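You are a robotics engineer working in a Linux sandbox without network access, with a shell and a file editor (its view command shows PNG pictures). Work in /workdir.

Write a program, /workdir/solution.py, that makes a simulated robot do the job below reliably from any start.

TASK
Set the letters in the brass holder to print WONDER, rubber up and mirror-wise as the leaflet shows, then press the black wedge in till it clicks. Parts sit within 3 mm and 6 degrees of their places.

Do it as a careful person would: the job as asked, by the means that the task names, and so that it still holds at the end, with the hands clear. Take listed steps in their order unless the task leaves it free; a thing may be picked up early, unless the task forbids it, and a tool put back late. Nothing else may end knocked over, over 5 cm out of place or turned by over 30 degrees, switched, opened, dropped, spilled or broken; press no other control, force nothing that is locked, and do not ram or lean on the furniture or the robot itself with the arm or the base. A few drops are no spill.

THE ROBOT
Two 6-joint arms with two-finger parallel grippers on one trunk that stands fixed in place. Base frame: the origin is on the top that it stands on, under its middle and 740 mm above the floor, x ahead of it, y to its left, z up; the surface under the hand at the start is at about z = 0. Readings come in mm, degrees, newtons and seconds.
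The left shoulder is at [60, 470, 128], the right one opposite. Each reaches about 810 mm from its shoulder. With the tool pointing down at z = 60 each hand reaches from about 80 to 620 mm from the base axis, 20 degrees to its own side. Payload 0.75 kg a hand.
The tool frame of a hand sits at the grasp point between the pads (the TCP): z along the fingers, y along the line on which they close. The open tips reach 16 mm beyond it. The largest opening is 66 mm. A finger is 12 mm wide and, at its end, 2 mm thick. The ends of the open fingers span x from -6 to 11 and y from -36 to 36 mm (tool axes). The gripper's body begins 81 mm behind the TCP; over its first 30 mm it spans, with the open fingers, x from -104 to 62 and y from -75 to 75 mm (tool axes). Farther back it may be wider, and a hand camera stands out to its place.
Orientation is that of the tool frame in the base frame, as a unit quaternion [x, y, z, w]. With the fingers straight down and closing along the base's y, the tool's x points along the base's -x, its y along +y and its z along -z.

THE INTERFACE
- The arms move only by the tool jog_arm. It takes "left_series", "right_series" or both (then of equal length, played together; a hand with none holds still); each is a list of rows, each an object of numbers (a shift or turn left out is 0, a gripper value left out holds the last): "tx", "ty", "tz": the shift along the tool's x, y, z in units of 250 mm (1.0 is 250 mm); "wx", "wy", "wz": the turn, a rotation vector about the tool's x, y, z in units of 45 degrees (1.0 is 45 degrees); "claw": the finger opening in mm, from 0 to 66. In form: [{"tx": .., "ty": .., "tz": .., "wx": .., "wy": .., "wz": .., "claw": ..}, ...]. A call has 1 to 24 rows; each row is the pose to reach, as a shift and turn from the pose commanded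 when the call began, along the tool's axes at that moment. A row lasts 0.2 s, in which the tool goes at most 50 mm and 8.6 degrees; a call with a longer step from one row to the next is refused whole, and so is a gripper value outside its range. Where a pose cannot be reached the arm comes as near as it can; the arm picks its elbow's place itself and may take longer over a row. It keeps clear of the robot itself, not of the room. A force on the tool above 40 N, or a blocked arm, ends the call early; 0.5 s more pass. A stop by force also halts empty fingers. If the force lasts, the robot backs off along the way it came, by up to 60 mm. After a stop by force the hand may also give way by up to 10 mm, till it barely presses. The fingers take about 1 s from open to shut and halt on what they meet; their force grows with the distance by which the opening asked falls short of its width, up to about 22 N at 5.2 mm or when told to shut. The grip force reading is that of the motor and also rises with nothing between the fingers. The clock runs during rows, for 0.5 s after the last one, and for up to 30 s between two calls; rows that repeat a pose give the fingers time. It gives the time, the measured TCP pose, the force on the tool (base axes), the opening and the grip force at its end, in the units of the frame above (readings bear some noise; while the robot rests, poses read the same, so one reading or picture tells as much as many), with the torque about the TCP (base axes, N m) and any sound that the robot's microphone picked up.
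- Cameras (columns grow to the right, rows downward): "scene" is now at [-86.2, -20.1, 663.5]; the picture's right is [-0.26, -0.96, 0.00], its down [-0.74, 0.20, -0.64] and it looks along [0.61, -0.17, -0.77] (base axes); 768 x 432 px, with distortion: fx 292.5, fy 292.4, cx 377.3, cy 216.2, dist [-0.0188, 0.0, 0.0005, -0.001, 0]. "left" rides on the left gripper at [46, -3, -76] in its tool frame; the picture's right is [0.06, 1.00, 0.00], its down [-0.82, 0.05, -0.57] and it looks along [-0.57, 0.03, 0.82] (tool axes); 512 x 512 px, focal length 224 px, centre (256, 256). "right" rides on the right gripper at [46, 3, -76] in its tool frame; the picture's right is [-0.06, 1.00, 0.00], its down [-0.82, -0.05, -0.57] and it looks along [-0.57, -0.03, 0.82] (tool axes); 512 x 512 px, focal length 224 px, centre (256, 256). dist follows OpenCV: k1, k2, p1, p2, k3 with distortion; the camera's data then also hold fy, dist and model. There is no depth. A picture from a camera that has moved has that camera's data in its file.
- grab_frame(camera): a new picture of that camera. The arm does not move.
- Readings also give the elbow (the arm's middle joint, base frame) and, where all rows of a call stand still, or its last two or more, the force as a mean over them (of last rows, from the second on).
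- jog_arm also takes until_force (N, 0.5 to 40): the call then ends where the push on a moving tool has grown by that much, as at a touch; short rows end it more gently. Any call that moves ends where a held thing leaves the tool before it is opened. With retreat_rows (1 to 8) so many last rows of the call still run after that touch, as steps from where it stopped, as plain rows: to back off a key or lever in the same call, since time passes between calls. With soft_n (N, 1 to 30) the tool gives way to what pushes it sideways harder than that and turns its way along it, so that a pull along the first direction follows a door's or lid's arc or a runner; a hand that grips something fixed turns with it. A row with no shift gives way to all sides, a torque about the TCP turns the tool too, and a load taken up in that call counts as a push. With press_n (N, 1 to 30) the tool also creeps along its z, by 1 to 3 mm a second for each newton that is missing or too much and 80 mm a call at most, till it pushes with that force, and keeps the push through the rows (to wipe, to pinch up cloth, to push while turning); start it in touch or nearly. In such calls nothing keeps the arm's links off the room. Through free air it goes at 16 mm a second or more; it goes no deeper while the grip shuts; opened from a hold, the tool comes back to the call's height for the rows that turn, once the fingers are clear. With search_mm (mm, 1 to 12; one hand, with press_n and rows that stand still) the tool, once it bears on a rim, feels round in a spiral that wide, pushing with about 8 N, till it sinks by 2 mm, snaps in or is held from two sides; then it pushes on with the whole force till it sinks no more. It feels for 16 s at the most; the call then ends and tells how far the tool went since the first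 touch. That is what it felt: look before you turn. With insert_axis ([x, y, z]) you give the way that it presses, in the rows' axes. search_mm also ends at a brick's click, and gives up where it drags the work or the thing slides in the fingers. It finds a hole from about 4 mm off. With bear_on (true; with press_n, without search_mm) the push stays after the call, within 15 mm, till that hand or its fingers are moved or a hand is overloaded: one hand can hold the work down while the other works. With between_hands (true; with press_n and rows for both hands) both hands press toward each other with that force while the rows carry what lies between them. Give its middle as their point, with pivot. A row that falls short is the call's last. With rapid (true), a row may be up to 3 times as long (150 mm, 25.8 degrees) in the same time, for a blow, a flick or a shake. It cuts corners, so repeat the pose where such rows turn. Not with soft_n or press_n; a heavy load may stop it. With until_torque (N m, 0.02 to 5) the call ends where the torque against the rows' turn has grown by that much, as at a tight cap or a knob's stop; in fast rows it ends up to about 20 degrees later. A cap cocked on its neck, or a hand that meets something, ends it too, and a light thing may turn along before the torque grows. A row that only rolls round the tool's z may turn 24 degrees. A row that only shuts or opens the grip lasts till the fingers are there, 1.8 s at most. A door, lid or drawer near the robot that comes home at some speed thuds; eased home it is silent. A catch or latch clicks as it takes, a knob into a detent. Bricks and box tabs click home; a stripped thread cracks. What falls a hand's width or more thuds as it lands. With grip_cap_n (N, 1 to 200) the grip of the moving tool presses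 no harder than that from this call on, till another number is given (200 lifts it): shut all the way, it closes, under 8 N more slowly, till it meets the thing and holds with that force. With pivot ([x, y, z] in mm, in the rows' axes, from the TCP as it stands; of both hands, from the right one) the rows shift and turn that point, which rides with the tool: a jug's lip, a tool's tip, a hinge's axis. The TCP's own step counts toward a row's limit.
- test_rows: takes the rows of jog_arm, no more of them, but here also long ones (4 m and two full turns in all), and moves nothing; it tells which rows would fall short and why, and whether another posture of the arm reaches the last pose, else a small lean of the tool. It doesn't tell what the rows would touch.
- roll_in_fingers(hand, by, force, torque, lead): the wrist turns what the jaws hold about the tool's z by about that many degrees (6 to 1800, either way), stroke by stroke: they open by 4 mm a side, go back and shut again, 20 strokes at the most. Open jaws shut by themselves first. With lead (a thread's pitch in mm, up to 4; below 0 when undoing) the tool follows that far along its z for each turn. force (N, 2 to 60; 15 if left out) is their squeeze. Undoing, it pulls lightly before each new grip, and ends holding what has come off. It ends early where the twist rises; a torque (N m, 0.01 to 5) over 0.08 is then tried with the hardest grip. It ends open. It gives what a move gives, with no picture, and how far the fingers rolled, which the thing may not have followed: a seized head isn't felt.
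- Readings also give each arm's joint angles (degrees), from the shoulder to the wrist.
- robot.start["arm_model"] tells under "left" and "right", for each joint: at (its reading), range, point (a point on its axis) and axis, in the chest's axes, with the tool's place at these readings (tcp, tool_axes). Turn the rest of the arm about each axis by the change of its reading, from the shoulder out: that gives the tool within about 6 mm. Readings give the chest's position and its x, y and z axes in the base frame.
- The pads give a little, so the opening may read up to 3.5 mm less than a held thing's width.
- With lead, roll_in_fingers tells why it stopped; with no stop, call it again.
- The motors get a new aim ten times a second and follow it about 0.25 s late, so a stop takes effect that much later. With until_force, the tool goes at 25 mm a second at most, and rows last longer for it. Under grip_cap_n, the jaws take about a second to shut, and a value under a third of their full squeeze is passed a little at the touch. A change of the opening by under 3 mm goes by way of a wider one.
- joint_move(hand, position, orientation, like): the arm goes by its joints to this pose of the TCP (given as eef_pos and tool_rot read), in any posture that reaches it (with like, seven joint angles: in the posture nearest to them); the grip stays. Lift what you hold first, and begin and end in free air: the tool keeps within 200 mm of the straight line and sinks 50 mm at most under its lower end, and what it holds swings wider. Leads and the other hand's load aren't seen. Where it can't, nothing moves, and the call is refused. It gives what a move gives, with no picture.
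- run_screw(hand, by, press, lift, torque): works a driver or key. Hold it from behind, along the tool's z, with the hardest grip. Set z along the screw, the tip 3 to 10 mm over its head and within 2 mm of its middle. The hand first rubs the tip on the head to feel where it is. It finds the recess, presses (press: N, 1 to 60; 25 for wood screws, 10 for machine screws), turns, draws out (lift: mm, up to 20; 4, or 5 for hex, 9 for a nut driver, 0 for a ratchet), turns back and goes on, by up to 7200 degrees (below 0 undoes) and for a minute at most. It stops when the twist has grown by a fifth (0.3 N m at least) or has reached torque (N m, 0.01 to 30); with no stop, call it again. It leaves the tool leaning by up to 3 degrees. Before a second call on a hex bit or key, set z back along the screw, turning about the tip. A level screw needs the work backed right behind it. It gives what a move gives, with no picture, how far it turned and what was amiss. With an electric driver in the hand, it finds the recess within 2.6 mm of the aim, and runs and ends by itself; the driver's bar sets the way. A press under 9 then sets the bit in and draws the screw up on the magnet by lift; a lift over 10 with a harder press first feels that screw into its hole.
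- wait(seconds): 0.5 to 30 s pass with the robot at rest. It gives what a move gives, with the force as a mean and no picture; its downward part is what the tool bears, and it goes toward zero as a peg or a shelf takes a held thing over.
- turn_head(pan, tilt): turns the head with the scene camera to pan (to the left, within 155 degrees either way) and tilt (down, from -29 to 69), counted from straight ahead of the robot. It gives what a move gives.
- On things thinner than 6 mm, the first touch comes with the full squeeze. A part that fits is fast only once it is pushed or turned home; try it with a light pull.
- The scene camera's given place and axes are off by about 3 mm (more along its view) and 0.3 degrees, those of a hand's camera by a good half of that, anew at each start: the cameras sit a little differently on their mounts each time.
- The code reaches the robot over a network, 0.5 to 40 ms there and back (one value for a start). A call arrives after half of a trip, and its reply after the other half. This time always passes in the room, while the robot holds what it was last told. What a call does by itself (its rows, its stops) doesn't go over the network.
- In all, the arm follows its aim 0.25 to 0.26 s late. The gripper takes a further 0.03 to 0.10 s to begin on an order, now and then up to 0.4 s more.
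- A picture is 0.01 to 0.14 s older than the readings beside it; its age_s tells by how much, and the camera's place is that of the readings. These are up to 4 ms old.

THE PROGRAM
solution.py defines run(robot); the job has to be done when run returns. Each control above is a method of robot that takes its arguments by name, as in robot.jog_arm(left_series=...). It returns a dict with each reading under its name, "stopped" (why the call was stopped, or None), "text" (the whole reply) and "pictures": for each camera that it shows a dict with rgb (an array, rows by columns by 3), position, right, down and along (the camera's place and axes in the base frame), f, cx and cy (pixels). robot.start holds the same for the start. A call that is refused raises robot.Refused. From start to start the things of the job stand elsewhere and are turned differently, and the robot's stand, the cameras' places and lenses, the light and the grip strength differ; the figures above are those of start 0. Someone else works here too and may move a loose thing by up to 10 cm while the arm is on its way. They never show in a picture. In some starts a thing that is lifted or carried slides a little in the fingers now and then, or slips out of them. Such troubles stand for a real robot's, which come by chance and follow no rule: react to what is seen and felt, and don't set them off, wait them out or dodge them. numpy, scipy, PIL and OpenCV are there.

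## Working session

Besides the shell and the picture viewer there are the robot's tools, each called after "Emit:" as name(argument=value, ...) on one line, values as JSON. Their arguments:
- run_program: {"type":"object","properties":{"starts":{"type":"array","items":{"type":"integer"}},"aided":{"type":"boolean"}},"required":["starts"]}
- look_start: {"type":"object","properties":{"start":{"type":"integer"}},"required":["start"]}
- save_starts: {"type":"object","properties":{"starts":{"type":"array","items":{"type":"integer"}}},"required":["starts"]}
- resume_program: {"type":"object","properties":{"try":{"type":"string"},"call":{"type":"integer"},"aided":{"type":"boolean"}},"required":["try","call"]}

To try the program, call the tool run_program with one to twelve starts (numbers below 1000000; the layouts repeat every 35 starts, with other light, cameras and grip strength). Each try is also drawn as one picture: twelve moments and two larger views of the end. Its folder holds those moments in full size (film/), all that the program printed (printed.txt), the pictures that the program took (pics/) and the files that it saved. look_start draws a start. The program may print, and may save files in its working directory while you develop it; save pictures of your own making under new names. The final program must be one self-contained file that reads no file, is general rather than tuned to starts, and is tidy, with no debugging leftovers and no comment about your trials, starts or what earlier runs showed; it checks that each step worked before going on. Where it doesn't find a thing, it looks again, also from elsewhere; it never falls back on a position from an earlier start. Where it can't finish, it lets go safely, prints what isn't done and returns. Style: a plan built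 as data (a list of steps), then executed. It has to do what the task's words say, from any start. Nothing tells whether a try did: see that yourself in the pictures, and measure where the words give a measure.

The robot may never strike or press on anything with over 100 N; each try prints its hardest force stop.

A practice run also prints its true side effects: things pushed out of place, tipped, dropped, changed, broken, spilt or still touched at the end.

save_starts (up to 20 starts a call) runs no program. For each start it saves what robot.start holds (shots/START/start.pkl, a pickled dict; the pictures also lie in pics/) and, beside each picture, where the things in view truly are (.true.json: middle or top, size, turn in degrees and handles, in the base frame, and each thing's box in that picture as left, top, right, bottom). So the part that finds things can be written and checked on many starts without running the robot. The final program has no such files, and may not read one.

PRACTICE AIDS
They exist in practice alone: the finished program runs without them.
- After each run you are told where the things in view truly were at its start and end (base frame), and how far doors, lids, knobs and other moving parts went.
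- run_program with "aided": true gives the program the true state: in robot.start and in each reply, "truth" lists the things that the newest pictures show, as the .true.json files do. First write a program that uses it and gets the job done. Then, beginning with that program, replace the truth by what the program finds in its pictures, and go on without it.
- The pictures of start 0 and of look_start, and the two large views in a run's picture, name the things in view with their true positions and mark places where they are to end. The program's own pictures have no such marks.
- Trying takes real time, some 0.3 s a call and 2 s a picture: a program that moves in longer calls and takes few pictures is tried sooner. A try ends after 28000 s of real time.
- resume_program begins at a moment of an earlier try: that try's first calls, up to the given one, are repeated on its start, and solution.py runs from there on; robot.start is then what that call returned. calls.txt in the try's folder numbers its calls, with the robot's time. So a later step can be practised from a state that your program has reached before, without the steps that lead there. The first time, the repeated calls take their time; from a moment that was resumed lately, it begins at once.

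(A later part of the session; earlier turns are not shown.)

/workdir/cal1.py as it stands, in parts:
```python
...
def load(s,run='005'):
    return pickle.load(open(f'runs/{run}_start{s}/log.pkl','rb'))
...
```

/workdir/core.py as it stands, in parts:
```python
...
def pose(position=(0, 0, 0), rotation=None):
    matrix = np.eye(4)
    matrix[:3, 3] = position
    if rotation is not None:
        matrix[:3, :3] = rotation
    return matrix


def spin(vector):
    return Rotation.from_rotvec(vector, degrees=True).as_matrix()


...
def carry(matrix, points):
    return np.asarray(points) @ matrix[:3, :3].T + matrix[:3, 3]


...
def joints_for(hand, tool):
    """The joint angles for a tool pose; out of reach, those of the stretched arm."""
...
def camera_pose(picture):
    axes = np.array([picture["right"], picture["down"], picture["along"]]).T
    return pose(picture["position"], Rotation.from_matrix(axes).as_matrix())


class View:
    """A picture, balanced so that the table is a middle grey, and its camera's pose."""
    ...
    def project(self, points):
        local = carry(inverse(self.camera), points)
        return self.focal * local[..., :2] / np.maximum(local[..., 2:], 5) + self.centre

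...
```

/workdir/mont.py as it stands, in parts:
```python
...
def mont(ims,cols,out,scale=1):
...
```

```bash
cd /workdir && cat parts/p2.py
```

```text
# ----------------------------------------------------------------------------------------- vision

RED, YELLOW, DARK = range(3)                     # channels that set rubber, wood or brass, and
CHANNELS = np.array([[1, -1.4, 0.4], [0, 1, -1], [-1 / 3] * 3], np.float32)      # black apart
FINGER_OUTLINE = np.array([[15.3, 19.3, -20], [8.17, 0.48, 18.24], [-1.29, -0.22, 16.34],
                           [-14.5, 3.45, -20]])
Fit = namedtuple("Fit", "pose share count")      # share: of the edge points in view that were met


class Solid:
    """Stacked rectangles (width, depth, z) of one colour; an open end adjoins another solid."""

    def __init__(self, channel, rings, bottom=True, top=True, seam=None):
        self.channel, self.seam = channel, seam
        self.corners = np.array([(sx * w / 2, sy * d / 2, z) for w, d, z in rings
                                 for sx, sy in ((1, -1), (1, 1), (-1, 1), (-1, -1))])
        last = len(self.corners) - 4
        self.faces = [(r + i, r + (i + 1) % 4, r + 4 + (i + 1) % 4, r + 4 + i)
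                      for r in range(0, last, 4) for i in range(4)]
        self.faces += [(3, 2, 1, 0)] * bottom + [tuple(range(last, last + 4))] * top
        a, b, c = (self.corners[[face[i] for face in self.faces]] for i in range(3))
        self.normals = np.cross(b - a, c - b)
        self.offsets = (self.normals * a).sum(1)

    def outline(self, eye):
        """The edges round the faces that an eye sees, all running the same way."""
        edges = {(face[i], face[(i + 1) % 4]) for i in range(4)
                 for face in itertools.compress(self.faces, self.normals @ eye > self.offsets)}
        return [(self.corners[i], self.corners[j], self.channel) for i, j in sorted(edges)
                if (j, i) not in edges
                and not self.corners[i, 2] == self.corners[j, 2] == self.seam]


class Shape:
    def __init__(self, *solids):
        self.solids = solids
        self.corners = np.vstack([solid.corners for solid in solids])
        self.middle = (self.corners.min(0) + self.corners.max(0)) / 2

    def outline(self, eye):
        return [edge for solid in self.solids for edge in solid.outline(eye)]


class Fingers:
    """The outline of both fingers in the tool's frame."""
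    middle = np.zeros(3)

    def __init__(self, opening):
        one = FINGER_OUTLINE + (0, opening / 2, 0)
        self.sides = one, one * (1, -1, 1)

    def outline(self, _eye):
        return [(a, b, DARK) for line in (self.sides[0], self.sides[1][::-1])
                for a, b in zip(line, line[1:])]


def stamp_shape(width):
    return Shape(Solid(YELLOW, [(width, DEPTH, 0), (width, DEPTH, WOOD_TOP)], top=False,
                       seam=WOOD_TOP),
                 Solid(RED, [(width, DEPTH, WOOD_TOP), (width, DEPTH, RUBBER_TOP)], bottom=False))


SHAPES = {letter: stamp_shape(WIDTH[letter]) for letter in GLYPHS}
SHAPES[WEDGE] = Shape(Solid(DARK, [(WEDGE_FOOT, DEPTH, 0), (WIDTH[WEDGE], DEPTH, WEDGE_TAPER),
                                   (WIDTH[WEDGE], DEPTH, WEDGE_TOP)]))
HOLDER = Shape(Solid(YELLOW, [(HOLDER_LENGTH, HOLDER_WIDTH, 1),
                              (HOLDER_LENGTH, HOLDER_WIDTH, RIM)]))


def remap(image, pixels):
    grid = np.float32(pixels).reshape(len(pixels), -1, 2)
    values = cv2.remap(image, grid, None, cv2.INTER_LINEAR, borderMode=cv2.BORDER_REPLICATE)
    return values.reshape(pixels.shape[:-1] + image.shape[2:])


def likeness(a, b):
    a, b = a - a.mean(), b - b.mean()
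    return float((a * b).sum() / (np.linalg.norm(a) * np.linalg.norm(b) + 1e-9))


def camera_pose(picture):
    axes = np.array([picture["right"], picture["down"], picture["along"]]).T
    return pose(picture["position"], Rotation.from_matrix(axes).as_matrix())


class View:
    """A picture, balanced so that the table is a middle grey, and its camera's pose."""

    def __init__(self, picture, camera):
        self.camera = camera
        self.focal = np.array([picture["f"], picture.get("fy", picture["f"])])
        self.centre = np.array([picture["cx"], picture["cy"]]) - 0.5
        rgb = np.float32(picture["rgb"])
        if "dist" in picture:
            lens = np.eye(3)
            lens[[0, 1], [0, 1]], lens[:2, 2] = self.focal, self.centre
            rgb = cv2.undistort(rgb, lens, np.array(picture["dist"], float))
        lit = rgb[::4, ::4].reshape(-1, 3)
        lit = lit[lit.min(1) > 0.55 * np.percentile(lit.min(1), 85)]
        tint = np.median(lit / lit.mean(1, keepdims=True), 0)
        self.rgb = np.float32(rgb * 140 / (tint * np.median(lit.mean(1))))
        self.channels = self.rgb @ CHANNELS.T
        soft = cv2.GaussianBlur(self.channels, (0, 0), 0.8)
        self.grey = -soft[..., DARK]
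        self.redness = soft[..., RED] / (self.grey + 20)
        self.yellowness = soft[..., YELLOW] / (self.grey + 20)
        self.blind = np.ones(rgb.shape[:2], np.uint8)
        self.blind[5:-5, 5:-5] = 0

    def project(self, points):
        local = carry(inverse(self.camera), points)
        return self.focal * local[..., :2] / np.maximum(local[..., 2:], 5) + self.centre

    def drop(self, pixels, z):
        """The points at height z that these pixels show."""
        flat = (np.asarray(pixels, float) - self.centre) / self.focal
        rays = np.concatenate([flat, np.ones_like(flat[..., :1])], -1) @ self.camera[:3, :3].T
        eye = self.camera[:3, 3]
        return eye + rays * (z - eye[2]) / np.minimum(rays[..., 2:], -1e-3)

    def cover(self, mask, points, margin=4):
        """Paint the outline of a convex thing into a mask."""
        hull = cv2.convexHull(np.int32(np.clip(self.project(points), -4000, 4000)))
        cv2.fillConvexPoly(mask, hull, 1)
        if margin:
            cv2.polylines(mask, [hull], True, 1, 2 * margin)
        return mask

    def hide_fingers(self, tool, opening):
        for side in Fingers(opening).sides:
            outer, tip, heel, inner = self.project(carry(tool, side))
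            away = np.sign(outer[0] - tip[0]) * 600
            edge = np.int32([outer + (away, -70), outer, tip, heel, heel + 8 * (inner - heel),
                             outer + (away, 600)])
            cv2.fillPoly(self.blind, [edge], 1)
            cv2.polylines(self.blind, [edge], True, 1, 7)
        self.blind[470:] = 1

    def hidden(self, pixels, blind=None):
        blind = self.blind if blind is None else blind
        column, row = np.moveaxis(np.int32(np.clip(pixels + 0.5, 0, np.array(blind.shape[::-1]) - 1)),
                                  -1, 0)
        return blind[row, column] > 0

    def edge_points(self, shape, place, blind, spacing=5):
        """Points along the outline in view: in the shape's frame, their direction and channel."""
        found = [np.zeros((0, 7))]
        for a, b, channel in shape.outline(carry(inverse(place), self.camera[:3, 3])):
            part = np.linspace(0, 1, 60)
            pixels = self.project(carry(place, a + np.outer(part, b - a)))
            run = np.r_[0, np.cumsum(np.minimum(np.hypot(*np.diff(pixels, axis=0).T), 30))]
            count = int((run[-1] - 4) / spacing)
            if count > 0:
                part = np.interp(2 + (np.arange(count) + 0.5) * (run[-1] - 4) / count, run, part)
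                way = np.r_[(b - a) / np.linalg.norm(b - a), channel]
                found.append(np.c_[a + np.outer(part, b - a), np.tile(way, (count, 1))])
        found = np.vstack(found)
        found = found[~self.hidden(self.project(carry(place, found[:, :3])), blind)]
        return found[:, :3], found[:, 3:6], np.int32(found[:, 6])

    def find_edges(self, place, points, ways, channels, reach):
        """Seek each edge across its line, where its channel falls off toward the outside."""
        pixels = self.project(carry(place, points))
        along = self.project(carry(place, points + 0.1 * ways)) - pixels
        along /= np.linalg.norm(along, axis=1, keepdims=True) + 1e-9
        outward = along[:, ::-1] * (-1, 1)
        steps = np.arange(-reach - 2, reach + 2.01, 0.25)
        grid = (pixels[:, None, None] + steps[:, None, None] * outward[:, None, None]
                + np.arange(-2, 3)[:, None] * along[:, None, None])
        index = np.arange(len(points))
        profile = remap(self.channels, grid).mean(2)[index, :, channels]
        fall = -4 * gaussian_filter1d(profile, 2.4, axis=1, order=1)[:, 7:-7]
        steps, middle = steps[8:-8], fall[:, 1:-1]
        peaks = np.where((middle > fall[:, :-2]) & (middle >= fall[:, 2:]), middle, 0)
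        best = np.argmax(peaks * np.exp(-0.5 * (steps / reach) ** 2), 1)
        a, b, c = (fall[index, best + i] for i in range(3))
        offset = steps[best] + 0.125 * (a - c) / np.minimum(a - 2 * b + c, -1e-6)
        clear = peaks[index, best] > np.where(channels == DARK, 7, 3)
        return pixels + np.where(clear, offset, 0)[:, None] * outward, outward, clear

    def fit(self, shape, guess, spread, reaches=(6, 4, 3, 2, 2), blind=None):
        """Lay a shape's outline on the picture's edges.

        spread tells how far the guess may be off: turns about, then shifts along its own axes.
        """
        def moved(change):
            rotation = spin(change[:3])
            return guess @ pose(shape.middle + change[3:] - rotation @ shape.middle, rotation)

        change, firmness = np.zeros(6), np.diag(np.power(spread, -2.0))
        for reach in reaches:
            points, ways, channels = self.edge_points(shape, moved(change), blind)
            if len(points) < 4:
                return Fit(guess, 0.0, 0)
            edges, outward, clear = self.find_edges(moved(change), points, ways, channels, reach)

            def misses(change):
                return ((self.project(carry(moved(change), points)) - edges) * outward).sum(1)

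            slopes = np.array([misses(change + 0.01 * step) - misses(change - 0.01 * step)
                               for step in np.eye(6)]).T / 0.02
            for scale in (reach / 2, reach / 3, reach / 4):
                miss = misses(change)
                weighed = slopes.T * clear / (1 + (miss / scale) ** 2) ** 2 / (0.2 * reach) ** 2
                change = change - np.linalg.solve(weighed @ slopes + firmness,
                                                  weighed @ miss + firmness @ change)
        met = clear & (abs(misses(change)) < 1.0)
        return Fit(moved(change), met.mean(), int(met.sum()))

    def best_outline(self, shape, guess, moves, colour, blind=None, gap=2.5):
        """Of the guess moved in these ways, that with the colour inside and none outside."""
        points, ways, _ = self.edge_points(shape, guess, np.zeros_like(self.blind), spacing=7)
        if not len(points):
            return guess, 0.0
        places = moves @ guess
        ends = np.einsum("nij,kpj->knpi", places[:, :3, :3], np.array([points, points + ways]))
        pixels, ahead = self.project(ends + places[:, None, :3, 3])
        outward = (ahead - pixels)[..., ::-1] * (-1, 1)
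        outward *= gap / (np.linalg.norm(outward, axis=-1, keepdims=True) + 1e-9)
        seen = ~self.hidden(pixels, blind)
        step = remap(colour, pixels - outward) - remap(colour, pixels + outward)
        score = (step * seen).sum(1) / (seen.sum(1) + 0.15 * len(points))
        return places[np.argmax(score)], score.max()

    def blobs(self, mask, least):
        """The pixels of each connected patch of a mask."""
        count, labels, stats, _ = cv2.connectedComponentsWithStats(np.uint8(mask))
        return [np.argwhere(labels[y:y + h, x:x + w] == i)[:, ::-1] + (x, y)
                for i, (x, y, w, h, area) in enumerate(stats) if i and area >= least]

    def face(self, place, width, z=GLYPH_TOP - 0.3):
        """The ink on a stamp's top, laid out like the glyphs."""
        ticks = (np.arange(14) - 6.5) / 16
        points = np.stack(np.broadcast_arrays(ticks * width, -ticks[:, None] * DEPTH, z), -1)
        pixels = self.project(carry(place, points))
        return -remap(self.rgb[..., 0].copy(), pixels)

    def reads(self, letter, place):
        return likeness(self.face(place, WIDTH[letter]), GLYPHS[letter])

    def label(self, letter, place):
        """How much better index letters show on the y sides of a stamp than on its x sides."""
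        eye, marks = carry(inverse(place), self.camera[:3, 3]), 0.0
        for axis, sign in ((1, 1), (0, -1)):
            half = (WIDTH[letter], DEPTH)[axis] / 2
            slant = (abs(eye[axis]) - half) / np.linalg.norm(eye)
            if slant > 0.15:
                points = np.zeros((15, 15, 3))
                points[..., axis] = np.sign(eye[axis]) * half
                points[..., 1 - axis] = np.linspace(-5, 5, 15)
                points[..., 2] = np.linspace(9, 22, 15)[:, None]
                wood = remap(self.grey, self.project(carry(place, points)))
                marks += sign * (wood.std(1).mean() / wood.mean() - 0.04)
        return marks

    def rubber_tops(self, z):
        """Guesses at the pose of each red top: (pose, extent along x, extent along y)."""
        red = cv2.morphologyEx(np.uint8(self.redness > 0.26), cv2.MORPH_CLOSE, np.ones((5, 5)))
        for pixels in self.blobs(red, 60):
            points = self.drop(pixels, z + RUBBER_TOP - 0.6)
            (x, y), (a, b), yaw = cv2.minAreaRect(np.float32(points[:, :2]))
            if 10 < min(a, b) and max(a, b) < 38 and self.hidden(pixels).mean() < 0.15:
                yield upright(x, y, yaw, z), a, b

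    def read_stamp(self, top, a, b, tilt):
        """Which letter a red top shows: (letter, fit), or None."""
        guesses = []
        for quarter, letter in itertools.product(range(4), GLYPHS):
            if quarter < 2 or letter not in TWO_WAY:
                place, (along, across) = top @ turn(z=90 * quarter), ((a, b), (b, a))[quarter % 2]
                misfit = abs(np.log(along / across * DEPTH / WIDTH[letter]))
                guesses.append((self.reads(letter, place) - misfit, letter, place))
        results = []
        for _, letter, place in sorted(guesses, key=lambda guess: -guess[0])[:4]:
            fit = self.fit(SHAPES[letter], place, (tilt, tilt, 6, 4, 4, 6), (4, 3, 2, 2))
            match = self.reads(letter, fit.pose)
            if match > 0.68 and fit.share > 0.55:
                hint = np.clip(self.label(letter, fit.pose), -0.05, 0.05) * (letter == "O")
                results.append((match + 0.2 * fit.share + hint, letter, fit))
        return max(results, key=lambda result: result[0])[1:] if results else None
```

```bash
cd /workdir && cat parts/p3.py && cat solution.py && cat devlog.py tab.py mont.py crop.py build.py && ls runs runs/007_start4/pics
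```

```text
# ---------------------------------------------------------------------------------------- the arm

class Arm:
    """One arm.  Poses given to it are true ones; it allows for its joints' offsets and friction."""

    def __init__(self, robot, hand):
        self.robot, self.hand, self.reply = robot, hand, robot.start
        self.command = self.reading()
        self.mount = inverse(self.reading()) @ camera_pose(robot.start["pictures"][hand])
        self.mount_error = np.eye(4)
        self.offsets, self.doubt = np.zeros(6), np.eye(6) * 3.0 ** 2
        self.lags = {1: np.array([0.2, 0.15, 0.5, 0.4, 0.1, 0.1]),
                     -1: np.array([-0.2, -0.9, -0.35, -0.4, -0.25, -0.1])}

    def value(self, name):
        return self.reply[f"{self.hand}_{name}"]

    def reading(self):
        return pose(self.value("eef_pos"), Rotation.from_quat(self.value("tool_rot")).as_matrix())

    def axes(self, tool):
        return forward(self.hand, joints_for(self.hand, tool)).axes

    def to_true(self, tool, sign=1):
        return pose(tool[:3, 3], spin(sign * self.offsets @ self.axes(tool)) @ tool[:3, :3])

    def to_read(self, tool):
        near = self.to_true(tool, -1)
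        return pose(tool[:3, 3], spin(-self.offsets @ self.axes(near)) @ tool[:3, :3])

    def tool(self):
        return self.to_true(self.reading())

    def learn(self, view, error, spread):
        """Refine the joints' offsets from the turn by which a view is off, and right the view."""
        axes = self.axes(view.reading).T
        self.doubt += np.eye(6) * 0.15 ** 2
        gain = self.doubt @ axes.T @ np.linalg.inv(axes @ self.doubt @ axes.T + spread)
        self.offsets = self.offsets + gain @ error
        self.doubt -= gain @ axes @ self.doubt
        before = view.tool
        self.place(view)
        return view.tool @ inverse(before)

    def tilt_doubt(self):
        axes = self.axes(self.reading()).T[:2]
        return max(0.5, np.sqrt(np.trace(axes @ self.doubt @ axes.T) / 2))

    def place(self, view):
        view.tool = self.to_true(view.reading)
        view.camera = view.tool @ self.mount_error @ self.mount

    def look(self):
        picture = self.robot.grab_frame(camera=self.hand)["pictures"][self.hand]
        view = View(picture, np.eye(4))
        view.reading = camera_pose(picture) @ inverse(self.mount)
        self.place(view)
        view.hide_fingers(view.tool, self.value("grip_width"))
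        return view

    def calibrate(self):
        """Find from the fingers' outline where the camera sits on the hand."""
        view, fingers = self.look(), Fingers(self.value("grip_width"))
        view.blind[:] = 0
        fits = [view.fit(fingers, view.tool @ shift(z=z), (0.05, 0.05, 0.05, 3, 3, 4),
                         (14, 10, 6, 6, 4, 3, 2, 2)) for z in (0, -3, 3)]
        fit = max(fits, key=lambda fit: fit.share)
        if fit.share > 0.7:
            self.mount_error = inverse(fit.pose) @ view.tool @ self.mount_error
        return fit.share > 0.7

    def send(self, commands, claw=None, **options):
        """Play commanded poses, one to a row."""
        for first in range(0, len(commands), 24):
            batch, rows = commands[first:first + 24], []
            for command in batch:
                change = inverse(self.command) @ command
                numbers = np.r_[change[:3, 3] / 250, spin_of(change) / 45]
                rows.append(dict(zip(("tx", "ty", "tz", "wx", "wy", "wz"), map(float, numbers))))
                if claw is not None:
                    rows[-1]["claw"] = float(claw)
            self.reply = self.robot.jog_arm(**{f"{self.hand}_series": rows}, **options)
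            self.command = batch[-1]
            if self.reply["stopped"]:
                self.command = self.reading()
                raise Trouble(self.reply["stopped"])

    def grip(self, opening, rows=2):
        self.send([self.command] * rows, opening)

    def straight(self, command, step):
        change = inverse(self.command) @ command
        count = int(max(np.linalg.norm(change[:3, 3]) / step, np.linalg.norm(spin_of(change)) / 7))
        return [between(self.command, command, (i + 1) / (count + 1)) for i in range(count + 1)]

    def aim(self, goal, now=None):
        """The command under which the joints come to rest at a goal, and the way each moves."""
        goal, now = self.to_read(goal), joints_for(self.hand, self.reading()) if now is None else now
        wanted = joints_for(self.hand, goal)
        still = np.r_[np.zeros(3, bool), abs(wanted - now)[3:] < (0.6, 0.4, 0.25)]
        wanted[still] = now[still]
        for _ in range(2):
            chain = forward(self.hand, wanted)
            lever = np.radians(np.cross(chain.axes[:3], chain.tool[:3, 3] - chain.points[:3])).T
            wanted[:3] += np.linalg.solve(lever.T @ lever + 0.01 * np.eye(3),
                                          lever.T @ (goal[:3, 3] - chain.tool[:3, 3]))
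        ways = np.sign(wanted - now) * (abs(wanted - now) > 0.04)
        lag = np.select([ways > 0, ways < 0], [self.lags[1], self.lags[-1]],
                        (self.lags[1] + self.lags[-1]) / 2)
        return forward(self.hand, wanted + lag).tool, wanted, ways

    def glide(self, goal, step=12, claw=None):
        """Go straight to a goal through free air, and note how far the joints stay behind."""
        command, wanted, ways = self.aim(goal)
        self.send(self.straight(command, step), claw)
        short = np.clip(wanted - joints_for(self.hand, self.reading()), -0.5, 0.5)
        for way, lag in self.lags.items():
            lag[:] = np.clip(lag + 0.6 * short * (ways == way), -2.5, 2.5)

    def settle(self, goal, within=0.8, tries=5, step=12):
        """Glide to a goal again and again till the tool is there; gives the distance left."""
        for attempt in range(tries + 1):
            off = inverse(goal) @ self.tool()
            distance, angles = np.linalg.norm(off[:3, 3]), abs(spin_of(off))
            if attempt == tries or distance < within and (angles < np.array([1.2, 1.2, 0.6]) * within).all():
                return distance
            self.glide(goal, step)

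    def push(self, goals, step=4, claw=None):
        """Go through goals that may lie beyond what the tool meets."""
        rows, start, now = [], self.command, None
        for goal in goals:
            command, now, _ = self.aim(goal, now)
            rows += self.straight(command, step)
            self.command = command
        self.command = start
        self.send(rows, claw)

    def swing(self, goal):
        """The poses of a sweep round the shoulder to a goal, with the wrist within its range."""
        def polar(tool):
            x, y, z = tool[:3, 3] - SHOULDER[self.hand]
            joints = joints_for(self.hand, tool)
            heading = np.degrees(np.arctan2(-tool[0, 1], tool[1, 1]))
            heading = joints[0] - joints[5] + wrap(heading - joints[0] + joints[5])
            rest = spin_of(inverse(turn(z=heading) @ DOWN) @ tool)
            return np.r_[np.degrees(np.arctan2(y, x)), np.hypot(x, y), z, heading, rest]

        def tool_at(v):
            position = SHOULDER[self.hand] + spin((0, 0, v[0])) @ (v[1], 0, v[2])
            return pose(position) @ turn(z=v[3]) @ DOWN @ turn(*v[4:])

        a, b = polar(self.command), polar(self.to_read(goal))
        length = np.linalg.norm((np.radians(b[0] - a[0]) * max(a[1], b[1]), *(b - a)[1:3]))
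        count = 1 + int(max(length / 36, np.linalg.norm((b - a)[3:]) / 7.5))
        return [tool_at(a + (b - a) * (i + 1) / count) for i in range(count)]


import sys; sys.path.insert(0,'/workdir')
from core import *
from devlog import *
def run(robot):
    robot=Logged(robot)
    try: go(robot)
    finally: robot.save()
def go(robot):
    a=Arm(robot,'right')
    a.send(a.swing(upright(300,-330,0,200)@DOWN)); print(a.calibrate(),a.mount_error[:3,3])
    robot.turn_head(pan=-40,tilt=30)
    for yaw in (60,150,-30):
        a.send(a.swing(upright(190,-200,yaw,330)@DOWN)); robot.grab_frame(camera='scene')
    a.send(a.swing(upright(300,-330,0,200)@DOWN))
    rng=np.random.default_rng(0)
    for p in ([300,-330,100],[420,-60,100],[200,-230,100]):
        g=upright(p[0],p[1],20,p[2])@DOWN; a.send(a.swing(g))
        for i in range(4):
            g=upright(*(p[:2]+rng.uniform(-8,8,2)),20+rng.uniform(-5,5),p[2]-10*i)@DOWN@turn(*rng.uniform(-3,3,2),0); o=[]
            for k in range(4):
                a.glide(g); off=inverse(g)@a.tool(); o.append('%.1f/%.1f'%(np.linalg.norm(off[:3,3]),np.linalg.norm(spin_of(off))))
            print(o,a.lags[1],a.lags[-1])
    for g in (upright(130,-380,50,60)@DOWN,upright(400,200,60,60)@DOWN):
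        ch=inverse(a.command)@g
        print(robot.test_rows(right_series=[dict(zip(("tx", "ty", "tz", "wx", "wy", "wz"), map(float, np.r_[ch[:3,3]/250,spin_of(ch)/45])))]))
import pickle,numpy as np
np.set_printoptions(suppress=True,precision=2,linewidth=190)
class Logged:
    def __init__(s,r): s.r=r; s.start=r.start; s.Refused=r.Refused; s.log=[]; s.n=0; s.last=r.start
    def __getattr__(s,name):
        def f(**k):
            out=getattr(s.r,name)(**k); s.n+=1; s.last=out
            s.log.append((s.n,name,k,{a:b for a,b in out.items() if a!='pictures'})); return out
        return f
    def save(s): pickle.dump((s.start,s.log),open('log.pkl','wb'))
import json,pickle,glob
import numpy as np
def truth(s):
    T={}
    for c in ['scene','left','right']:
        try: d=json.load(open(f'shots/{s}/pics/000_{c}.true.json'))
        except Exception: continue
        for t in d['things']:
            T.setdefault(t['name'],t)
    return T
if __name__=='__main__':
  for s in range(35):
    T=truth(s)
    d=pickle.load(open(f'shots/{s}/start.pkl','rb'))
    out=[]
    for n in ['brass letter holder']+[f'letter {c} stamp' for c in 'wonderas']+['locking wedge']:
        t=T.get(n)
        k='H' if 'holder' in n else ('K' if 'wedge' in n else n[7].upper())
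        out.append(f"{k}({t['centre'][0]:.0f},{t['centre'][1]:.0f},{t['yaw']:.0f}{',T%d'%t['tilt'] if t['tilt'] else ''})" if t else f'{k}(-)')
    print(s,' '.join(out))
    print('    L',d['left_eef_pos'],'R',d['right_eef_pos'],d['head pan, tilt'],d['pictures']['scene']['position'], d['pictures']['scene']['f'], d['pictures']['left']['f'])
import sys,cv2,numpy as np
def mont(ims,cols,out,scale=1):
    ims=[cv2.resize(i,None,fx=scale,fy=scale,interpolation=cv2.INTER_CUBIC if scale>1 else cv2.INTER_AREA) if scale!=1 else i for i in ims]
    h=max(i.shape[0] for i in ims); w=max(i.shape[1] for i in ims)
    rows=(len(ims)+cols-1)//cols
    M=np.zeros((rows*h,cols*w,3),np.uint8)
    for k,i in enumerate(ims):
        if i.ndim==2: i=cv2.cvtColor(i,cv2.COLOR_GRAY2BGR)
        M[k//cols*h:k//cols*h+i.shape[0],k%cols*w:k%cols*w+i.shape[1]]=i
    cv2.imwrite(out,M)
if __name__=='__main__':
    mont([cv2.imread(f) for f in sys.argv[4:]],int(sys.argv[2]),sys.argv[1],float(sys.argv[3]))
import sys,cv2,numpy as np
from mont import mont
# crop.py out cols scale  file:x0,y0,x1,y1 ...
ims=[]
for a in sys.argv[4:]:
    f,b=a.split(':'); x0,y0,x1,y1=map(int,b.split(','))
    im=cv2.imread(f)[y0:y1,x0:x1]
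    ims.append((255*(im/255.)**0.7).astype(np.uint8))
mont(ims,int(sys.argv[2]),sys.argv[1],float(sys.argv[3]))
import glob
s=''.join(open(f).read() for f in sorted(glob.glob('/workdir/parts/p*.py')))
s=s.replace('@GLYPHS@',open('/workdir/my/glyphtext.txt').read())
open('/workdir/core.py','w').write(s.rstrip()+'\n')
runs:
002_start1
004_start0
005_start19
005_start25
005_start4
006_start4
007_start4

runs/007_start4/pics:
000_left.json
000_left.png
000_right.json
000_right.png
000_scene.json
000_scene.png
002_right.json
002_right.png
005_scene.json
005_scene.png
007_scene.json
007_scene.png
011_scene.json
011_scene.png
```

```bash
cd /workdir && python3 mont.py my/a.png 2 1 runs/007_start4/pics/005_scene.png runs/007_start4/pics/007_scene.png runs/007_start4/pics/011_scene.png runs/007_start4/pics/000_scene.png && cat runs/007_start4/printed.txt && ls runs/007_start4/film
```

```text
True [ 0.74 -2.81 -0.08]
['1.1/0.2', '1.1/0.2', '0.6/0.3', '0.5/0.4'] [0.06 0.08 0.5  0.29 0.17 0.1 ] [-0.17 -0.91 -0.4  -0.4  -0.25 -0.02]
['2.8/0.4', '1.3/0.3', '0.7/0.4', '0.6/0.5'] [0.16 0.37 0.48 0.29 0.17 0.1 ] [-0.13 -0.91 -0.5  -0.31 -0.38 -0.27]
['0.5/0.5', '0.6/0.4', '0.4/0.3', '0.2/0.4'] [0.15 0.32 0.36 0.38 0.17 0.11] [-0.07 -0.77 -0.5  -0.31 -0.17 -0.26]
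['1.8/0.3', '1.2/0.4', '1.1/0.2', '2.3/0.4'] [0.19 0.33 0.41 0.38 0.17 0.13] [-0.22 -0.69 -0.32 -0.41 -0.16 -0.21]
['10.8/1.3', '5.8/0.8', '5.6/0.6', '5.2/1.0'] [0.24 0.33 0.84 0.38 0.17 0.13] [-0.22 -1.89 -0.02 -0.41 -0.25 -0.27]
['5.0/0.9', '0.9/0.6', '1.7/0.7', '2.4/0.3'] [ 0.26  0.03  0.7   0.32 -0.08  0.13] [-0.08 -2.14 -0.01 -0.41 -0.56 -0.39]
['2.6/0.5', '1.6/0.1', '3.4/0.5', '3.0/0.4'] [ 0.16  0.05  0.74  0.32 -0.08  0.13] [-0.07 -2.24  0.29 -0.41 -0.7  -0.39]
['3.9/0.7', '5.0/1.1', '2.9/0.6', '4.3/0.6'] [ 0.24 -0.25  1.24  0.32 -0.08  0.22] [-0.07 -2.46  0.59 -0.13 -0.94 -0.47]
['4.9/1.5', '2.4/0.7', '2.7/0.9', '5.2/1.5'] [ 0.13 -0.11  1.04  0.71  0.08  0.22] [-0.44 -1.86 -0.05 -0.13 -0.65 -0.81]
['1.3/0.3', '1.1/0.4', '2.8/0.5', '0.4/0.5'] [0.08 0.05 0.91 0.68 0.08 0.  ] [-0.36 -1.56 -0.19 -0.13 -0.65 -0.59]
['2.6/0.8', '1.0/0.4', '0.6/0.3', '1.3/0.3'] [ 0.06 -0.04  0.45  0.71  0.06 -0.19] [-0.36 -1.01 -0.23  0.17 -0.49 -0.51]
['2.5/0.6', '1.3/0.1', '1.3/0.6', '0.2/0.5'] [ 0.42  0.18  0.37  0.71  0.06 -0.16] [-0.36 -0.77 -0.35  0.13 -0.37 -0.51]
{'stopped': None, 'text': "right hand would fall short: row 1 (row 1: the arm would meet the robot's body; short by 16.0 mm and 3.0 degrees; no clear posture reaches the last pose from here)", 'right hand would fall short': "row 1 (row 1: the arm would meet the robot's body; short by 16.0 mm and 3.0 degrees; no clear posture reaches the last pose from here)", 'pictures': {}}
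{'stopped': None, 'text': 'right hand would fall short: row 1 (row 1: the arm is stretched; short by 157.0 mm and 12.0 degrees; no clear posture reaches the last pose from here)', 'right hand would fall short': 'row 1 (row 1: the arm is stretched; short by 157.0 mm and 12.0 degrees; no clear posture reaches the last pose from here)', 'pictures': {}}
00_0s.png
01_5s.png
02_8s.png
03_14s.png
04_19s.png
05_24s.png
06_31s.png
07_36s.png
08_42s.png
09_52s.png
10_58s.png
11_59s.png
```

View /workdir/my/a.png

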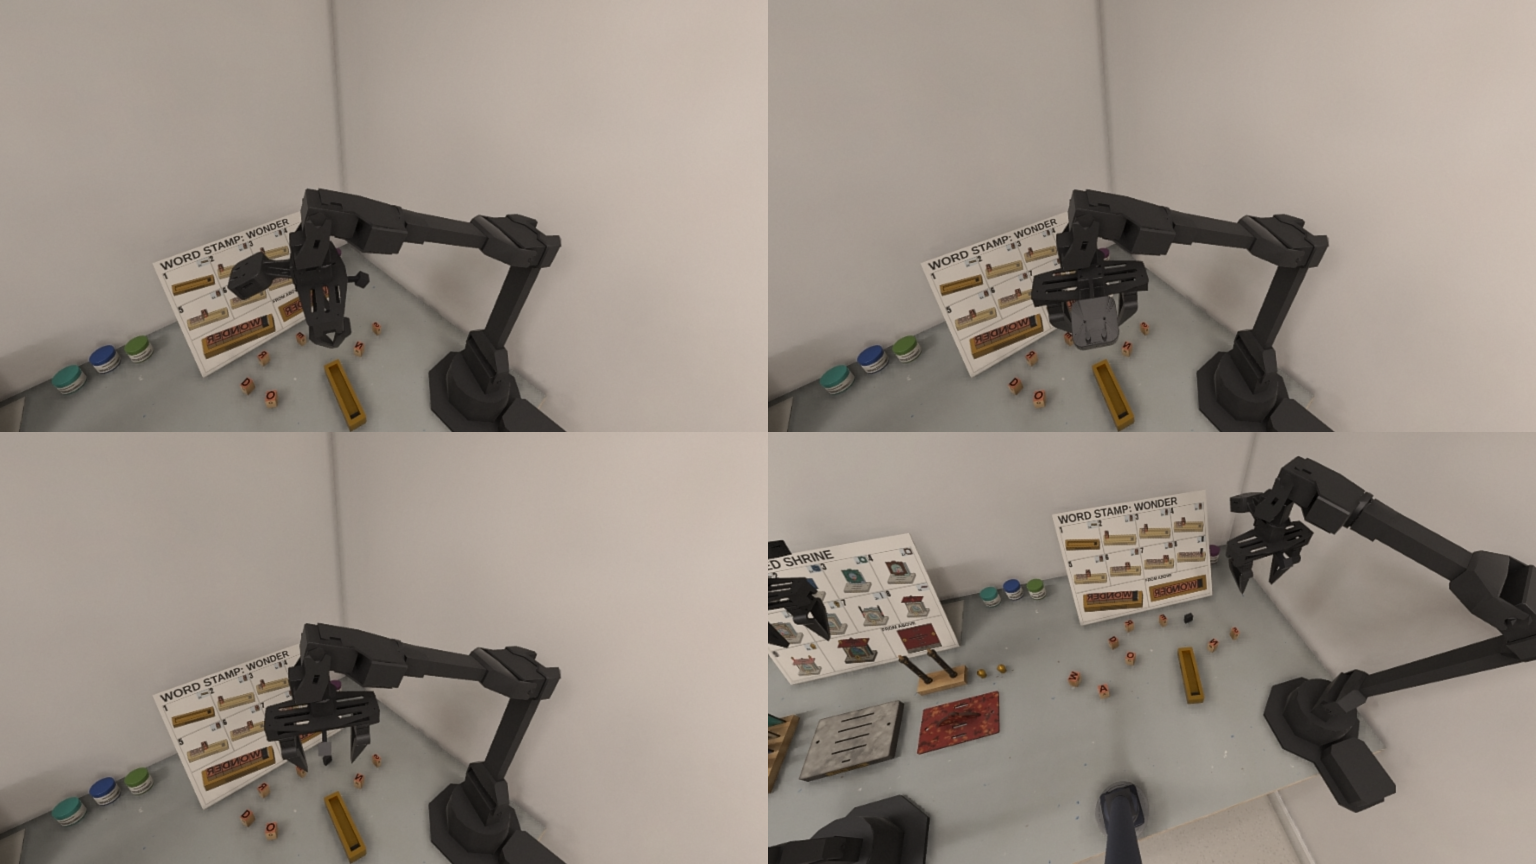

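```bash
cd /workdir && python3 crop.py my/a.png 3 2.6 runs/007_start4/pics/005_scene.png:210,170,410,370 runs/007_start4/pics/007_scene.png:230,170,430,370 runs/007_start4/pics/011_scene.png:230,170,430,370; cat runs/007_start4/pics/005_scene.json; cat runs/007_start4/calls.txt | head -20
```

```text
{"position": [-90.7, -58.1, 693.6], "right": [-0.6426, -0.7662, 0.0], "down": [-0.3835, 0.3216, -0.8657], "along": [0.6634, -0.5563, -0.5005], "f": 295.8, "cx": 377.3, "cy": 216.2, "fy": 295.7, "dist": [-0.0188, 0.0, 0.0005, -0.001, 0], "model": "radial", "age_s": 0.038}1 1.1 s jog_arm
2 1.1 s grab_frame
3 2.5 s turn_head
4 4.6 s jog_arm
5 4.6 s grab_frame
6 7.9 s jog_arm
7 7.9 s grab_frame
8 13.2 s jog_arm
9 14.0 s jog_arm
10 14.1 s grab_frame
11 16.0 s jog_arm
12 17.1 s jog_arm
13 17.8 s jog_arm
14 18.5 s jog_arm
15 19.2 s jog_arm
16 19.9 s jog_arm
17 20.8 s jog_arm
18 21.5 s jog_arm
19 22.2 s jog_arm
20 22.9 s jog_arm
```

View /workdir/my/a.png

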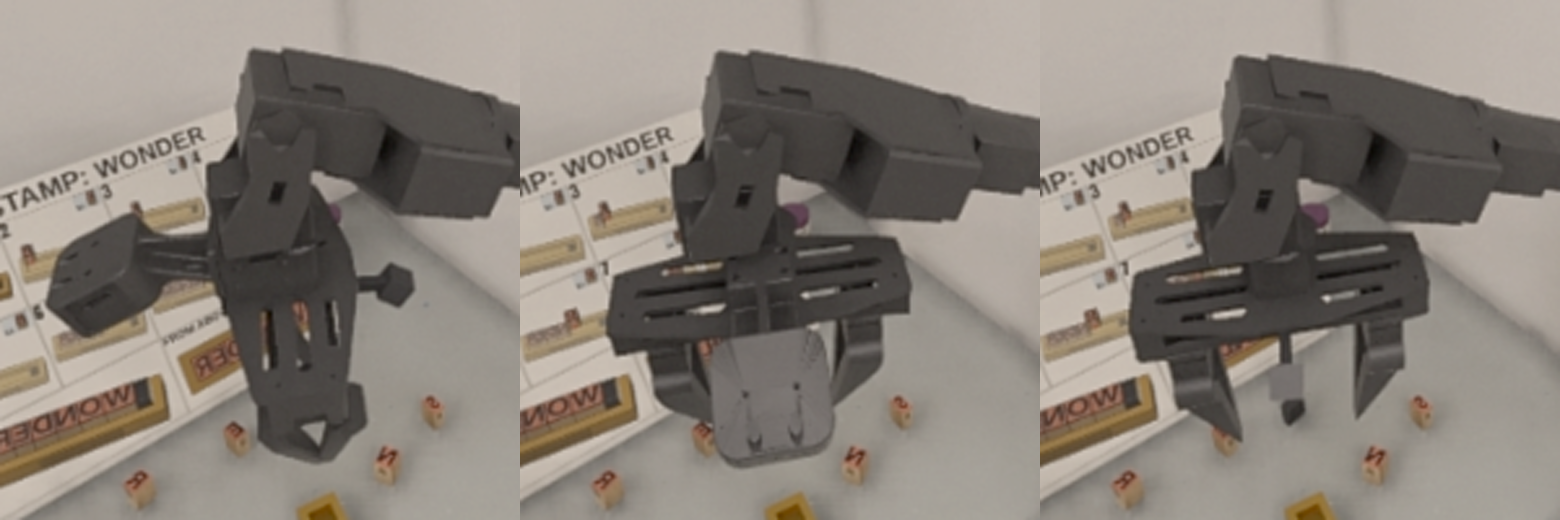

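```bash
cd /workdir && cat > g1.py <<'E'
import pickle,json,cv2,numpy as np,itertools
from core import *
from mont import mont
start,log=pickle.load(open('runs/007_start4/log.pkl','rb'))
B=[((-30,30),(-75,75),(-112,-81)),((-104,-55),(-23,23),(-135,-81)),((35,62),(-10,10),(-90,-66)),((-32,32),(-30,30),(-220,-112)),((-15,15),(-65,65),(-81,-20))]
ims=[]
for n in (5,7,10):
    e=[l for l in log if l[0]==n-1][0][3]
    fn='runs/007_start4/pics/%03d_scene'%(n if n<10 else 11)
    p=json.load(open(fn+'.json')); p['rgb']=cv2.imread(fn+'.png')[...,::-1]
    v=View(p,camera_pose(p))
    T=pose(e['right_eef_pos'],Rotation.from_quat(e['right_tool_rot']).as_matrix())
    S=3
    im=cv2.resize(np.uint8(255*np.clip(v.rgb/255,0,1)**0.6)[...,::-1].copy(),None,fx=S,fy=S,interpolation=cv2.INTER_CUBIC)
    for b in B:
        c=np.array(list(itertools.product(*b)),float); px=(v.project(carry(T,c))+.5)*S
        for i in range(8):
            for j in range(i):
                if bin(i^j).count('1')==1: cv2.line(im,tuple(np.int32(px[i])),tuple(np.int32(px[j])),(0,255,0),1)
    ims.append(im[170*S:370*S,220*S:420*S])
mont(ims,3,'my/a.png',0.85)
E
python3 g1.py
cat > g2.py <<'E'
import pickle,numpy as np,sys
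from core import *
np.set_printoptions(suppress=True,precision=2,linewidth=190)
start,log=pickle.load(open(sys.argv[1],'rb'))
def rd(e): return pose(e['right_eef_pos'],Rotation.from_quat(e['right_tool_rot']).as_matrix())
cmd=rd(start); pq=joints_for('right',cmd); pc=pq
for n,name,k,e in log:
    if name!='jog_arm': continue
    r=k['right_series'][-1]
    cmd=cmd@pose(np.array([r['tx'],r['ty'],r['tz']])*250,spin(np.array([r['wx'],r['wy'],r['wz']])*45))
    c=joints_for('right',cmd); q=joints_for('right',rd(e))
    print(n,'q',q.round(0)[:3],'dc',(c-pc)[:5],'dq',(q-pq)[:5],'c-q',(c-q))
    pc,pq=c,q
E
python3 g2.py runs/007_start4/log.pkl
```

```text
1 q [ 30. -15. 111.] dc [  2.99   6.23   7.56  -0.01 -14.55] dq [  2.78   6.28   6.74   0.08 -14.1 ] c-q [ 0.2  -0.05  0.82 -0.08 -0.45  0.33]
4 q [64. -8. 79.] dc [ 34.03   6.72 -31.84   0.    25.12] dq [ 34.04   6.7  -31.18  -0.38  24.99] c-q [ 0.19 -0.04  0.16  0.3  -0.32 -0.22]
6 q [65. -8. 79.] dc [-0.  0.  0.  0.  0.] dq [ 0.49  0.11 -0.1  -0.3  -0.31] c-q [-0.3  -0.15  0.26  0.6  -0.01 -0.59]
8 q [65. -8. 80.] dc [ 0. -0.  0. -0.  0.] dq [-0.01 -0.04  0.3   0.21 -0.13] c-q [-0.29 -0.11 -0.04  0.38  0.13  0.15]
9 q [65. -8. 80.] dc [0. 0. 0. 0. 0.] dq [ 0.05  0.11 -0.03 -0.04  0.17] c-q [-0.34 -0.22 -0.01  0.42 -0.04 -0.  ]
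11 q [ 30. -14. 111.] dc [-34.03  -6.72  31.84   0.   -25.12] dq [-34.44  -6.28  31.54   0.46 -25.02] c-q [ 0.06 -0.66  0.29 -0.03 -0.14 -0.39]
12 q [ 30. -10. 125.] dc [  0.     5.56  14.56   0.   -20.12] dq [ -0.06   4.74  14.05   0.03 -19.8 ] c-q [ 0.13  0.17  0.8  -0.06 -0.46 -0.4 ]
13 q [ 27.  -8. 125.] dc [-3.4   0.96 -0.69  3.96  1.36] dq [-3.23  1.17  0.08  3.69  0.68] c-q [-0.04 -0.04  0.03  0.21  0.22  0.03]
14 q [ 27.  -9. 125.] dc [ 0.28 -1.13  0.51 -0.27 -0.26] dq [ 0.28 -0.25  0.05 -0.04  0.08] c-q [-0.04 -0.92  0.5  -0.02 -0.12 -0.27]
15 q [ 27.  -9. 125.] dc [-0.28  0.51 -0.9  -0.04  0.08] dq [-0.16 -0.09  0.03  0.08 -0.08] c-q [-0.16 -0.32 -0.43 -0.13  0.04  0.23]
16 q [ 27.  -9. 125.] dc [-0.08  0.42  0.45  0.08 -0.08] dq [-0.05 -0.   -0.04 -0.04 -0.06] c-q [-0.2   0.11  0.06 -0.02  0.02 -0.04]
17 q [ 30.  -6. 124.] dc [ 3.11  3.36 -1.91 -4.04 -0.06] dq [ 2.71  2.74 -1.22 -3.82  0.12] c-q [ 0.19  0.73 -0.63 -0.24 -0.16 -0.35]
18 q [ 30.  -6. 124.] dc [ 0.18  0.07  0.62  0.23 -0.58] dq [ 0.08  0.39  0.03 -0.08 -0.27] c-q [ 0.29  0.4  -0.04  0.07 -0.47 -0.3 ]
19 q [ 30.  -5. 124.] dc [ 0.15  0.15 -0.66 -0.08  0.36] dq [ 0.33  0.19 -0.22  0.01  0.02] c-q [ 0.11  0.36 -0.48 -0.02 -0.13 -0.05]
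20 q [ 30.  -5. 124.] dc [-0.41 -0.65  1.02  0.01  0.02] dq [-0.2   0.05  0.07  0.03 -0.02] c-q [-0.1  -0.34  0.47 -0.04 -0.08  0.13]
21 q [ 26.  -7. 128.] dc [-3.66 -1.74  3.4   3.72 -4.17] dq [-3.48 -1.45  3.59  3.23 -4.22] c-q [-0.28 -0.63  0.28  0.45 -0.03 -0.76]
22 q [ 26.  -7. 128.] dc [ 0.02  1.07 -0.33 -0.41  0.03] dq [-0.29  0.15  0.05  0.31  0.  ] c-q [ 0.03  0.29 -0.1  -0.27 -0.   -0.01]
23 q [ 26.  -7. 128.] dc [ 0.19 -1.12  0.01  0.31  0.  ] dq [ 0.06 -0.01 -0.01  0.01  0.01] c-q [ 0.15 -0.82 -0.08  0.03 -0.01  0.12]
24 q [ 26.  -7. 128.] dc [-0.12 -0.04 -0.    0.01  0.01] dq [ 0.06 -0.1   0.01 -0.03 -0.03] c-q [-0.02 -0.76 -0.1   0.07  0.03 -0.04]
25 q [ 31.  -7. 130.] dc [ 4.98 -0.22  2.88 -2.47 -4.02] dq [ 4.48 -0.37  2.33 -1.92 -3.84] c-q [ 0.48 -0.61  0.45 -0.47 -0.15  0.63]
26 q [ 31.  -7. 130.] dc [0.1  1.08 0.07 0.46 0.16] dq [ 0.49  0.14  0.12 -0.04 -0.02] c-q [ 0.08  0.33  0.41  0.03  0.02 -0.06]
27 q [ 31.  -7. 130.] dc [-0.4  -0.51 -0.45 -0.04 -0.02] dq [-0.06  0.06  0.03  0.05  0.03] c-q [-0.25 -0.23 -0.07 -0.06 -0.02 -0.17]
28 q [ 31.  -7. 130.] dc [-0.14 -0.49 -0.47  0.05  0.03] dq [-0.15 -0.02 -0.36 -0.02  0.02] c-q [-0.24 -0.69 -0.19  0.01 -0.01 -0.25]
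29 q [49. 42. 51.] dc [ 17.95  49.97 -79.82  -1.48  31.7 ] dq [ 17.83  49.16 -78.9   -1.51  31.02] c-q [-0.12  0.11 -1.1   0.04  0.67  0.05]
30 q [49. 42. 53.] dc [ 0.39 -2.57  3.82 -0.05 -0.66] dq [-0.03 -0.49  2.07  0.02  0.3 ] c-q [ 0.3  -1.96  0.65 -0.03 -0.29 -0.31]
31 q [49. 42. 52.] dc [ 0.06 -0.13 -1.02  0.02  0.3 ] dq [ 0.19 -0.01 -0.95 -0.44  0.58] c-q [ 0.17 -2.09  0.57  0.43 -0.58 -0.03]
32 q [49. 41. 52.] dc [ 0.11 -0.31  0.89 -0.44 -0.18] dq [-0.04 -0.31  0.53  0.11 -0.44] c-q [ 0.32 -2.08  0.93 -0.12 -0.31 -0.03]
33 q [49. 41. 53.] dc [ 0.03 -0.22  0.08  0.11  0.27] dq [ 0.13 -0.12  0.13 -0.29  0.37] c-q [ 0.21 -2.18  0.88  0.28 -0.41 -0.1 ]
34 q [50. 46. 46.] dc [ 0.57  6.55 -7.36 -0.29  2.31] dq [ 0.53  4.54 -6.47 -0.14  2.16] c-q [ 0.25 -0.17 -0.    0.13 -0.25 -0.47]
35 q [50. 46. 45.] dc [ 0.06 -2.21  0.43 -0.14 -0.42] dq [ 0.08 -0.04 -0.72 -0.26  0.23] c-q [ 0.24 -2.34  1.16  0.25 -0.91  0.02]
36 q [50. 45. 46.] dc [ 0.09 -0.27  0.43 -0.26 -0.3 ] dq [ 0.05 -0.49  0.61 -0.26 -0.65] c-q [ 0.28 -2.13  0.97  0.25 -0.56 -0.05]
37 q [49. 45. 46.] dc [-0.6   1.11  0.07  0.81  0.24] dq [-0.34 -0.26  0.49  0.78  0.03] c-q [ 0.01 -0.76  0.55  0.28 -0.35 -0.14]
38 q [49. 44. 50.] dc [-0.95 -2.68  4.63 -0.32 -3.94] dq [-0.9  -1.14  3.83 -0.18 -3.5 ] c-q [-0.04 -2.3   1.34  0.13 -0.8   0.14]
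39 q [49. 44. 51.] dc [ 0.4   1.17  0.06 -0.18  0.41] dq [ 0.27 -0.14  0.34 -0.33 -0.06] c-q [ 0.1  -0.99  1.06  0.29 -0.33 -0.19]
40 q [49. 44. 51.] dc [-0.19  1.1   0.1  -0.33 -0.06] dq [-0.01  0.05  0.72 -0.05 -0.13] c-q [-0.08  0.06  0.44  0.01 -0.26 -0.02]
41 q [49. 44. 50.] dc [ 0.12 -2.34 -0.91 -0.05 -0.13] dq [ 0.01 -0.05 -0.99 -0.27  0.37] c-q [ 0.03 -2.23  0.52  0.23 -0.76 -0.14]
42 q [50. 42. 54.] dc [ 1.3  -1.    4.53 -2.01 -3.58] dq [ 1.27 -1.21  4.02 -1.83 -3.65] c-q [ 0.07 -2.03  1.03  0.05 -0.69 -0.52]
43 q [50. 43. 55.] dc [0.11 2.28 0.19 0.04 0.3 ] dq [ 0.02  0.73  0.26 -0.09  0.37] c-q [ 0.15 -0.48  0.96  0.18 -0.76  0.15]
44 q [50. 43. 53.] dc [ 0.06 -1.96 -0.98 -0.09  0.37] dq [-0.02  0.17 -1.59  0.08  0.78] c-q [ 0.24 -2.61  1.58  0.01 -1.16 -0.08]
45 q [50. 43. 54.] dc [ 0.03 -0.49  1.    0.08 -0.67] dq [-0.01 -0.61  0.77 -0.02 -0.73] c-q [ 0.28 -2.49  1.8   0.11 -1.1   0.27]
46 q [ 59.  -8. 125.] dc [  9.44 -49.75  70.33   3.1  -18.81] dq [  9.39 -50.88  71.11   2.81 -19.66] c-q [ 0.33 -1.36  1.02  0.4  -0.25  0.3 ]
47 q [ 59. -12. 127.] dc [-0.84 -3.52  2.34  0.73 -2.08] dq [-0.11 -3.76  2.44  0.39 -1.88] c-q [-0.4  -1.12  0.91  0.74 -0.46 -0.84]
48 q [ 59. -11. 128.] dc [ 0.07  2.2  -0.65 -0.52  0.86] dq [-0.01  0.94  0.24 -0.17  0.21] c-q [-0.31  0.14  0.02  0.39  0.19 -0.78]
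49 q [ 60. -11. 128.] dc [ 0.62  0.07 -0.12 -0.17 -0.47] dq [ 0.26  0.38 -0.09 -0.18 -0.12] c-q [ 0.05 -0.17 -0.01  0.4  -0.16 -0.47]
50 q [ 59. -12. 128.] dc [-0.91 -2.22 -0.1   0.94 -0.12] dq [-0.31 -1.57  0.05  0.53 -0.05] c-q [-0.54 -0.82 -0.16  0.8  -0.23 -0.84]
51 q [ 56.  -8. 127.] dc [-3.26  4.55 -0.54  3.35 -0.05] dq [-3.51  3.63 -0.37  3.5  -0.12] c-q [-0.29  0.09 -0.34  0.66 -0.16 -0.41]
52 q [ 56.  -8. 127.] dc [ 0.54  0.05 -0.09 -0.38 -0.12] dq [ 0.17  0.2  -0.36  0.   -0.02] c-q [ 0.08 -0.06 -0.06  0.27 -0.26 -0.14]
53 q [ 56.  -9. 127.] dc [-0.48 -1.88  1.28  0.   -0.02] dq [-0.04 -0.84  0.4  -0.1   0.03] c-q [-0.36 -1.1   0.82  0.37 -0.32 -0.94]
54 q [ 56.  -8. 127.] dc [ 0.51  1.85 -1.19 -0.1   0.03] dq [ 0.08  0.64 -0.13 -0.09 -0.09] c-q [ 0.07  0.1  -0.24  0.36 -0.2  -0.46]
55 q [ 57. -10. 130.] dc [ 1.37 -2.31  4.05 -2.   -5.33] dq [ 1.4  -1.35  3.21 -2.16 -5.14] c-q [ 0.04 -0.86  0.59  0.52 -0.38 -0.54]
56 q [ 57.  -9. 130.] dc [-0.23  1.45 -0.93  0.81  0.18] dq [-0.13  0.55  0.03  0.6  -0.24] c-q [-0.05  0.04 -0.37  0.73  0.04 -0.27]
57 q [ 57.  -9. 130.] dc [ 0.24  0.15 -0.28 -0.29  0.55] dq [ 0.1   0.29 -0.46 -0.12  0.56] c-q [ 0.08 -0.1  -0.19  0.56  0.04 -0.32]
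58 q [ 57. -10. 130.] dc [ 0.09 -1.27  0.99 -0.12 -0.25] dq [ 0.12 -0.52  0.53  0.   -0.33] c-q [ 0.05 -0.85  0.27  0.43  0.12 -0.59]
59 q [ 61.  -9. 132.] dc [ 3.54  1.41  1.8  -2.56 -3.42] dq [ 3.1   0.14  1.75 -2.23 -3.01] c-q [ 0.5   0.42  0.31  0.1  -0.29  0.52]
60 q [ 61.  -9. 132.] dc [ 0.22  0.16 -0.25  0.32  0.13] dq [ 0.31  0.45  0.05 -0.19 -0.  ] c-q [ 0.41  0.13  0.    0.61 -0.15  0.16]
61 q [ 61.  -9. 132.] dc [ 0.16 -1.25 -0.3  -0.19 -0.  ] dq [ 0.13 -0.52  0.08  0.15 -0.07] c-q [ 0.45 -0.61 -0.38  0.26 -0.09  0.02]
62 q [ 61.  -9. 132.] dc [-0.43  1.15 -0.05  0.15 -0.07] dq [ 0.15  0.35 -0.05 -0.22 -0.12] c-q [-0.14  0.19 -0.37  0.64 -0.04 -0.47]
```

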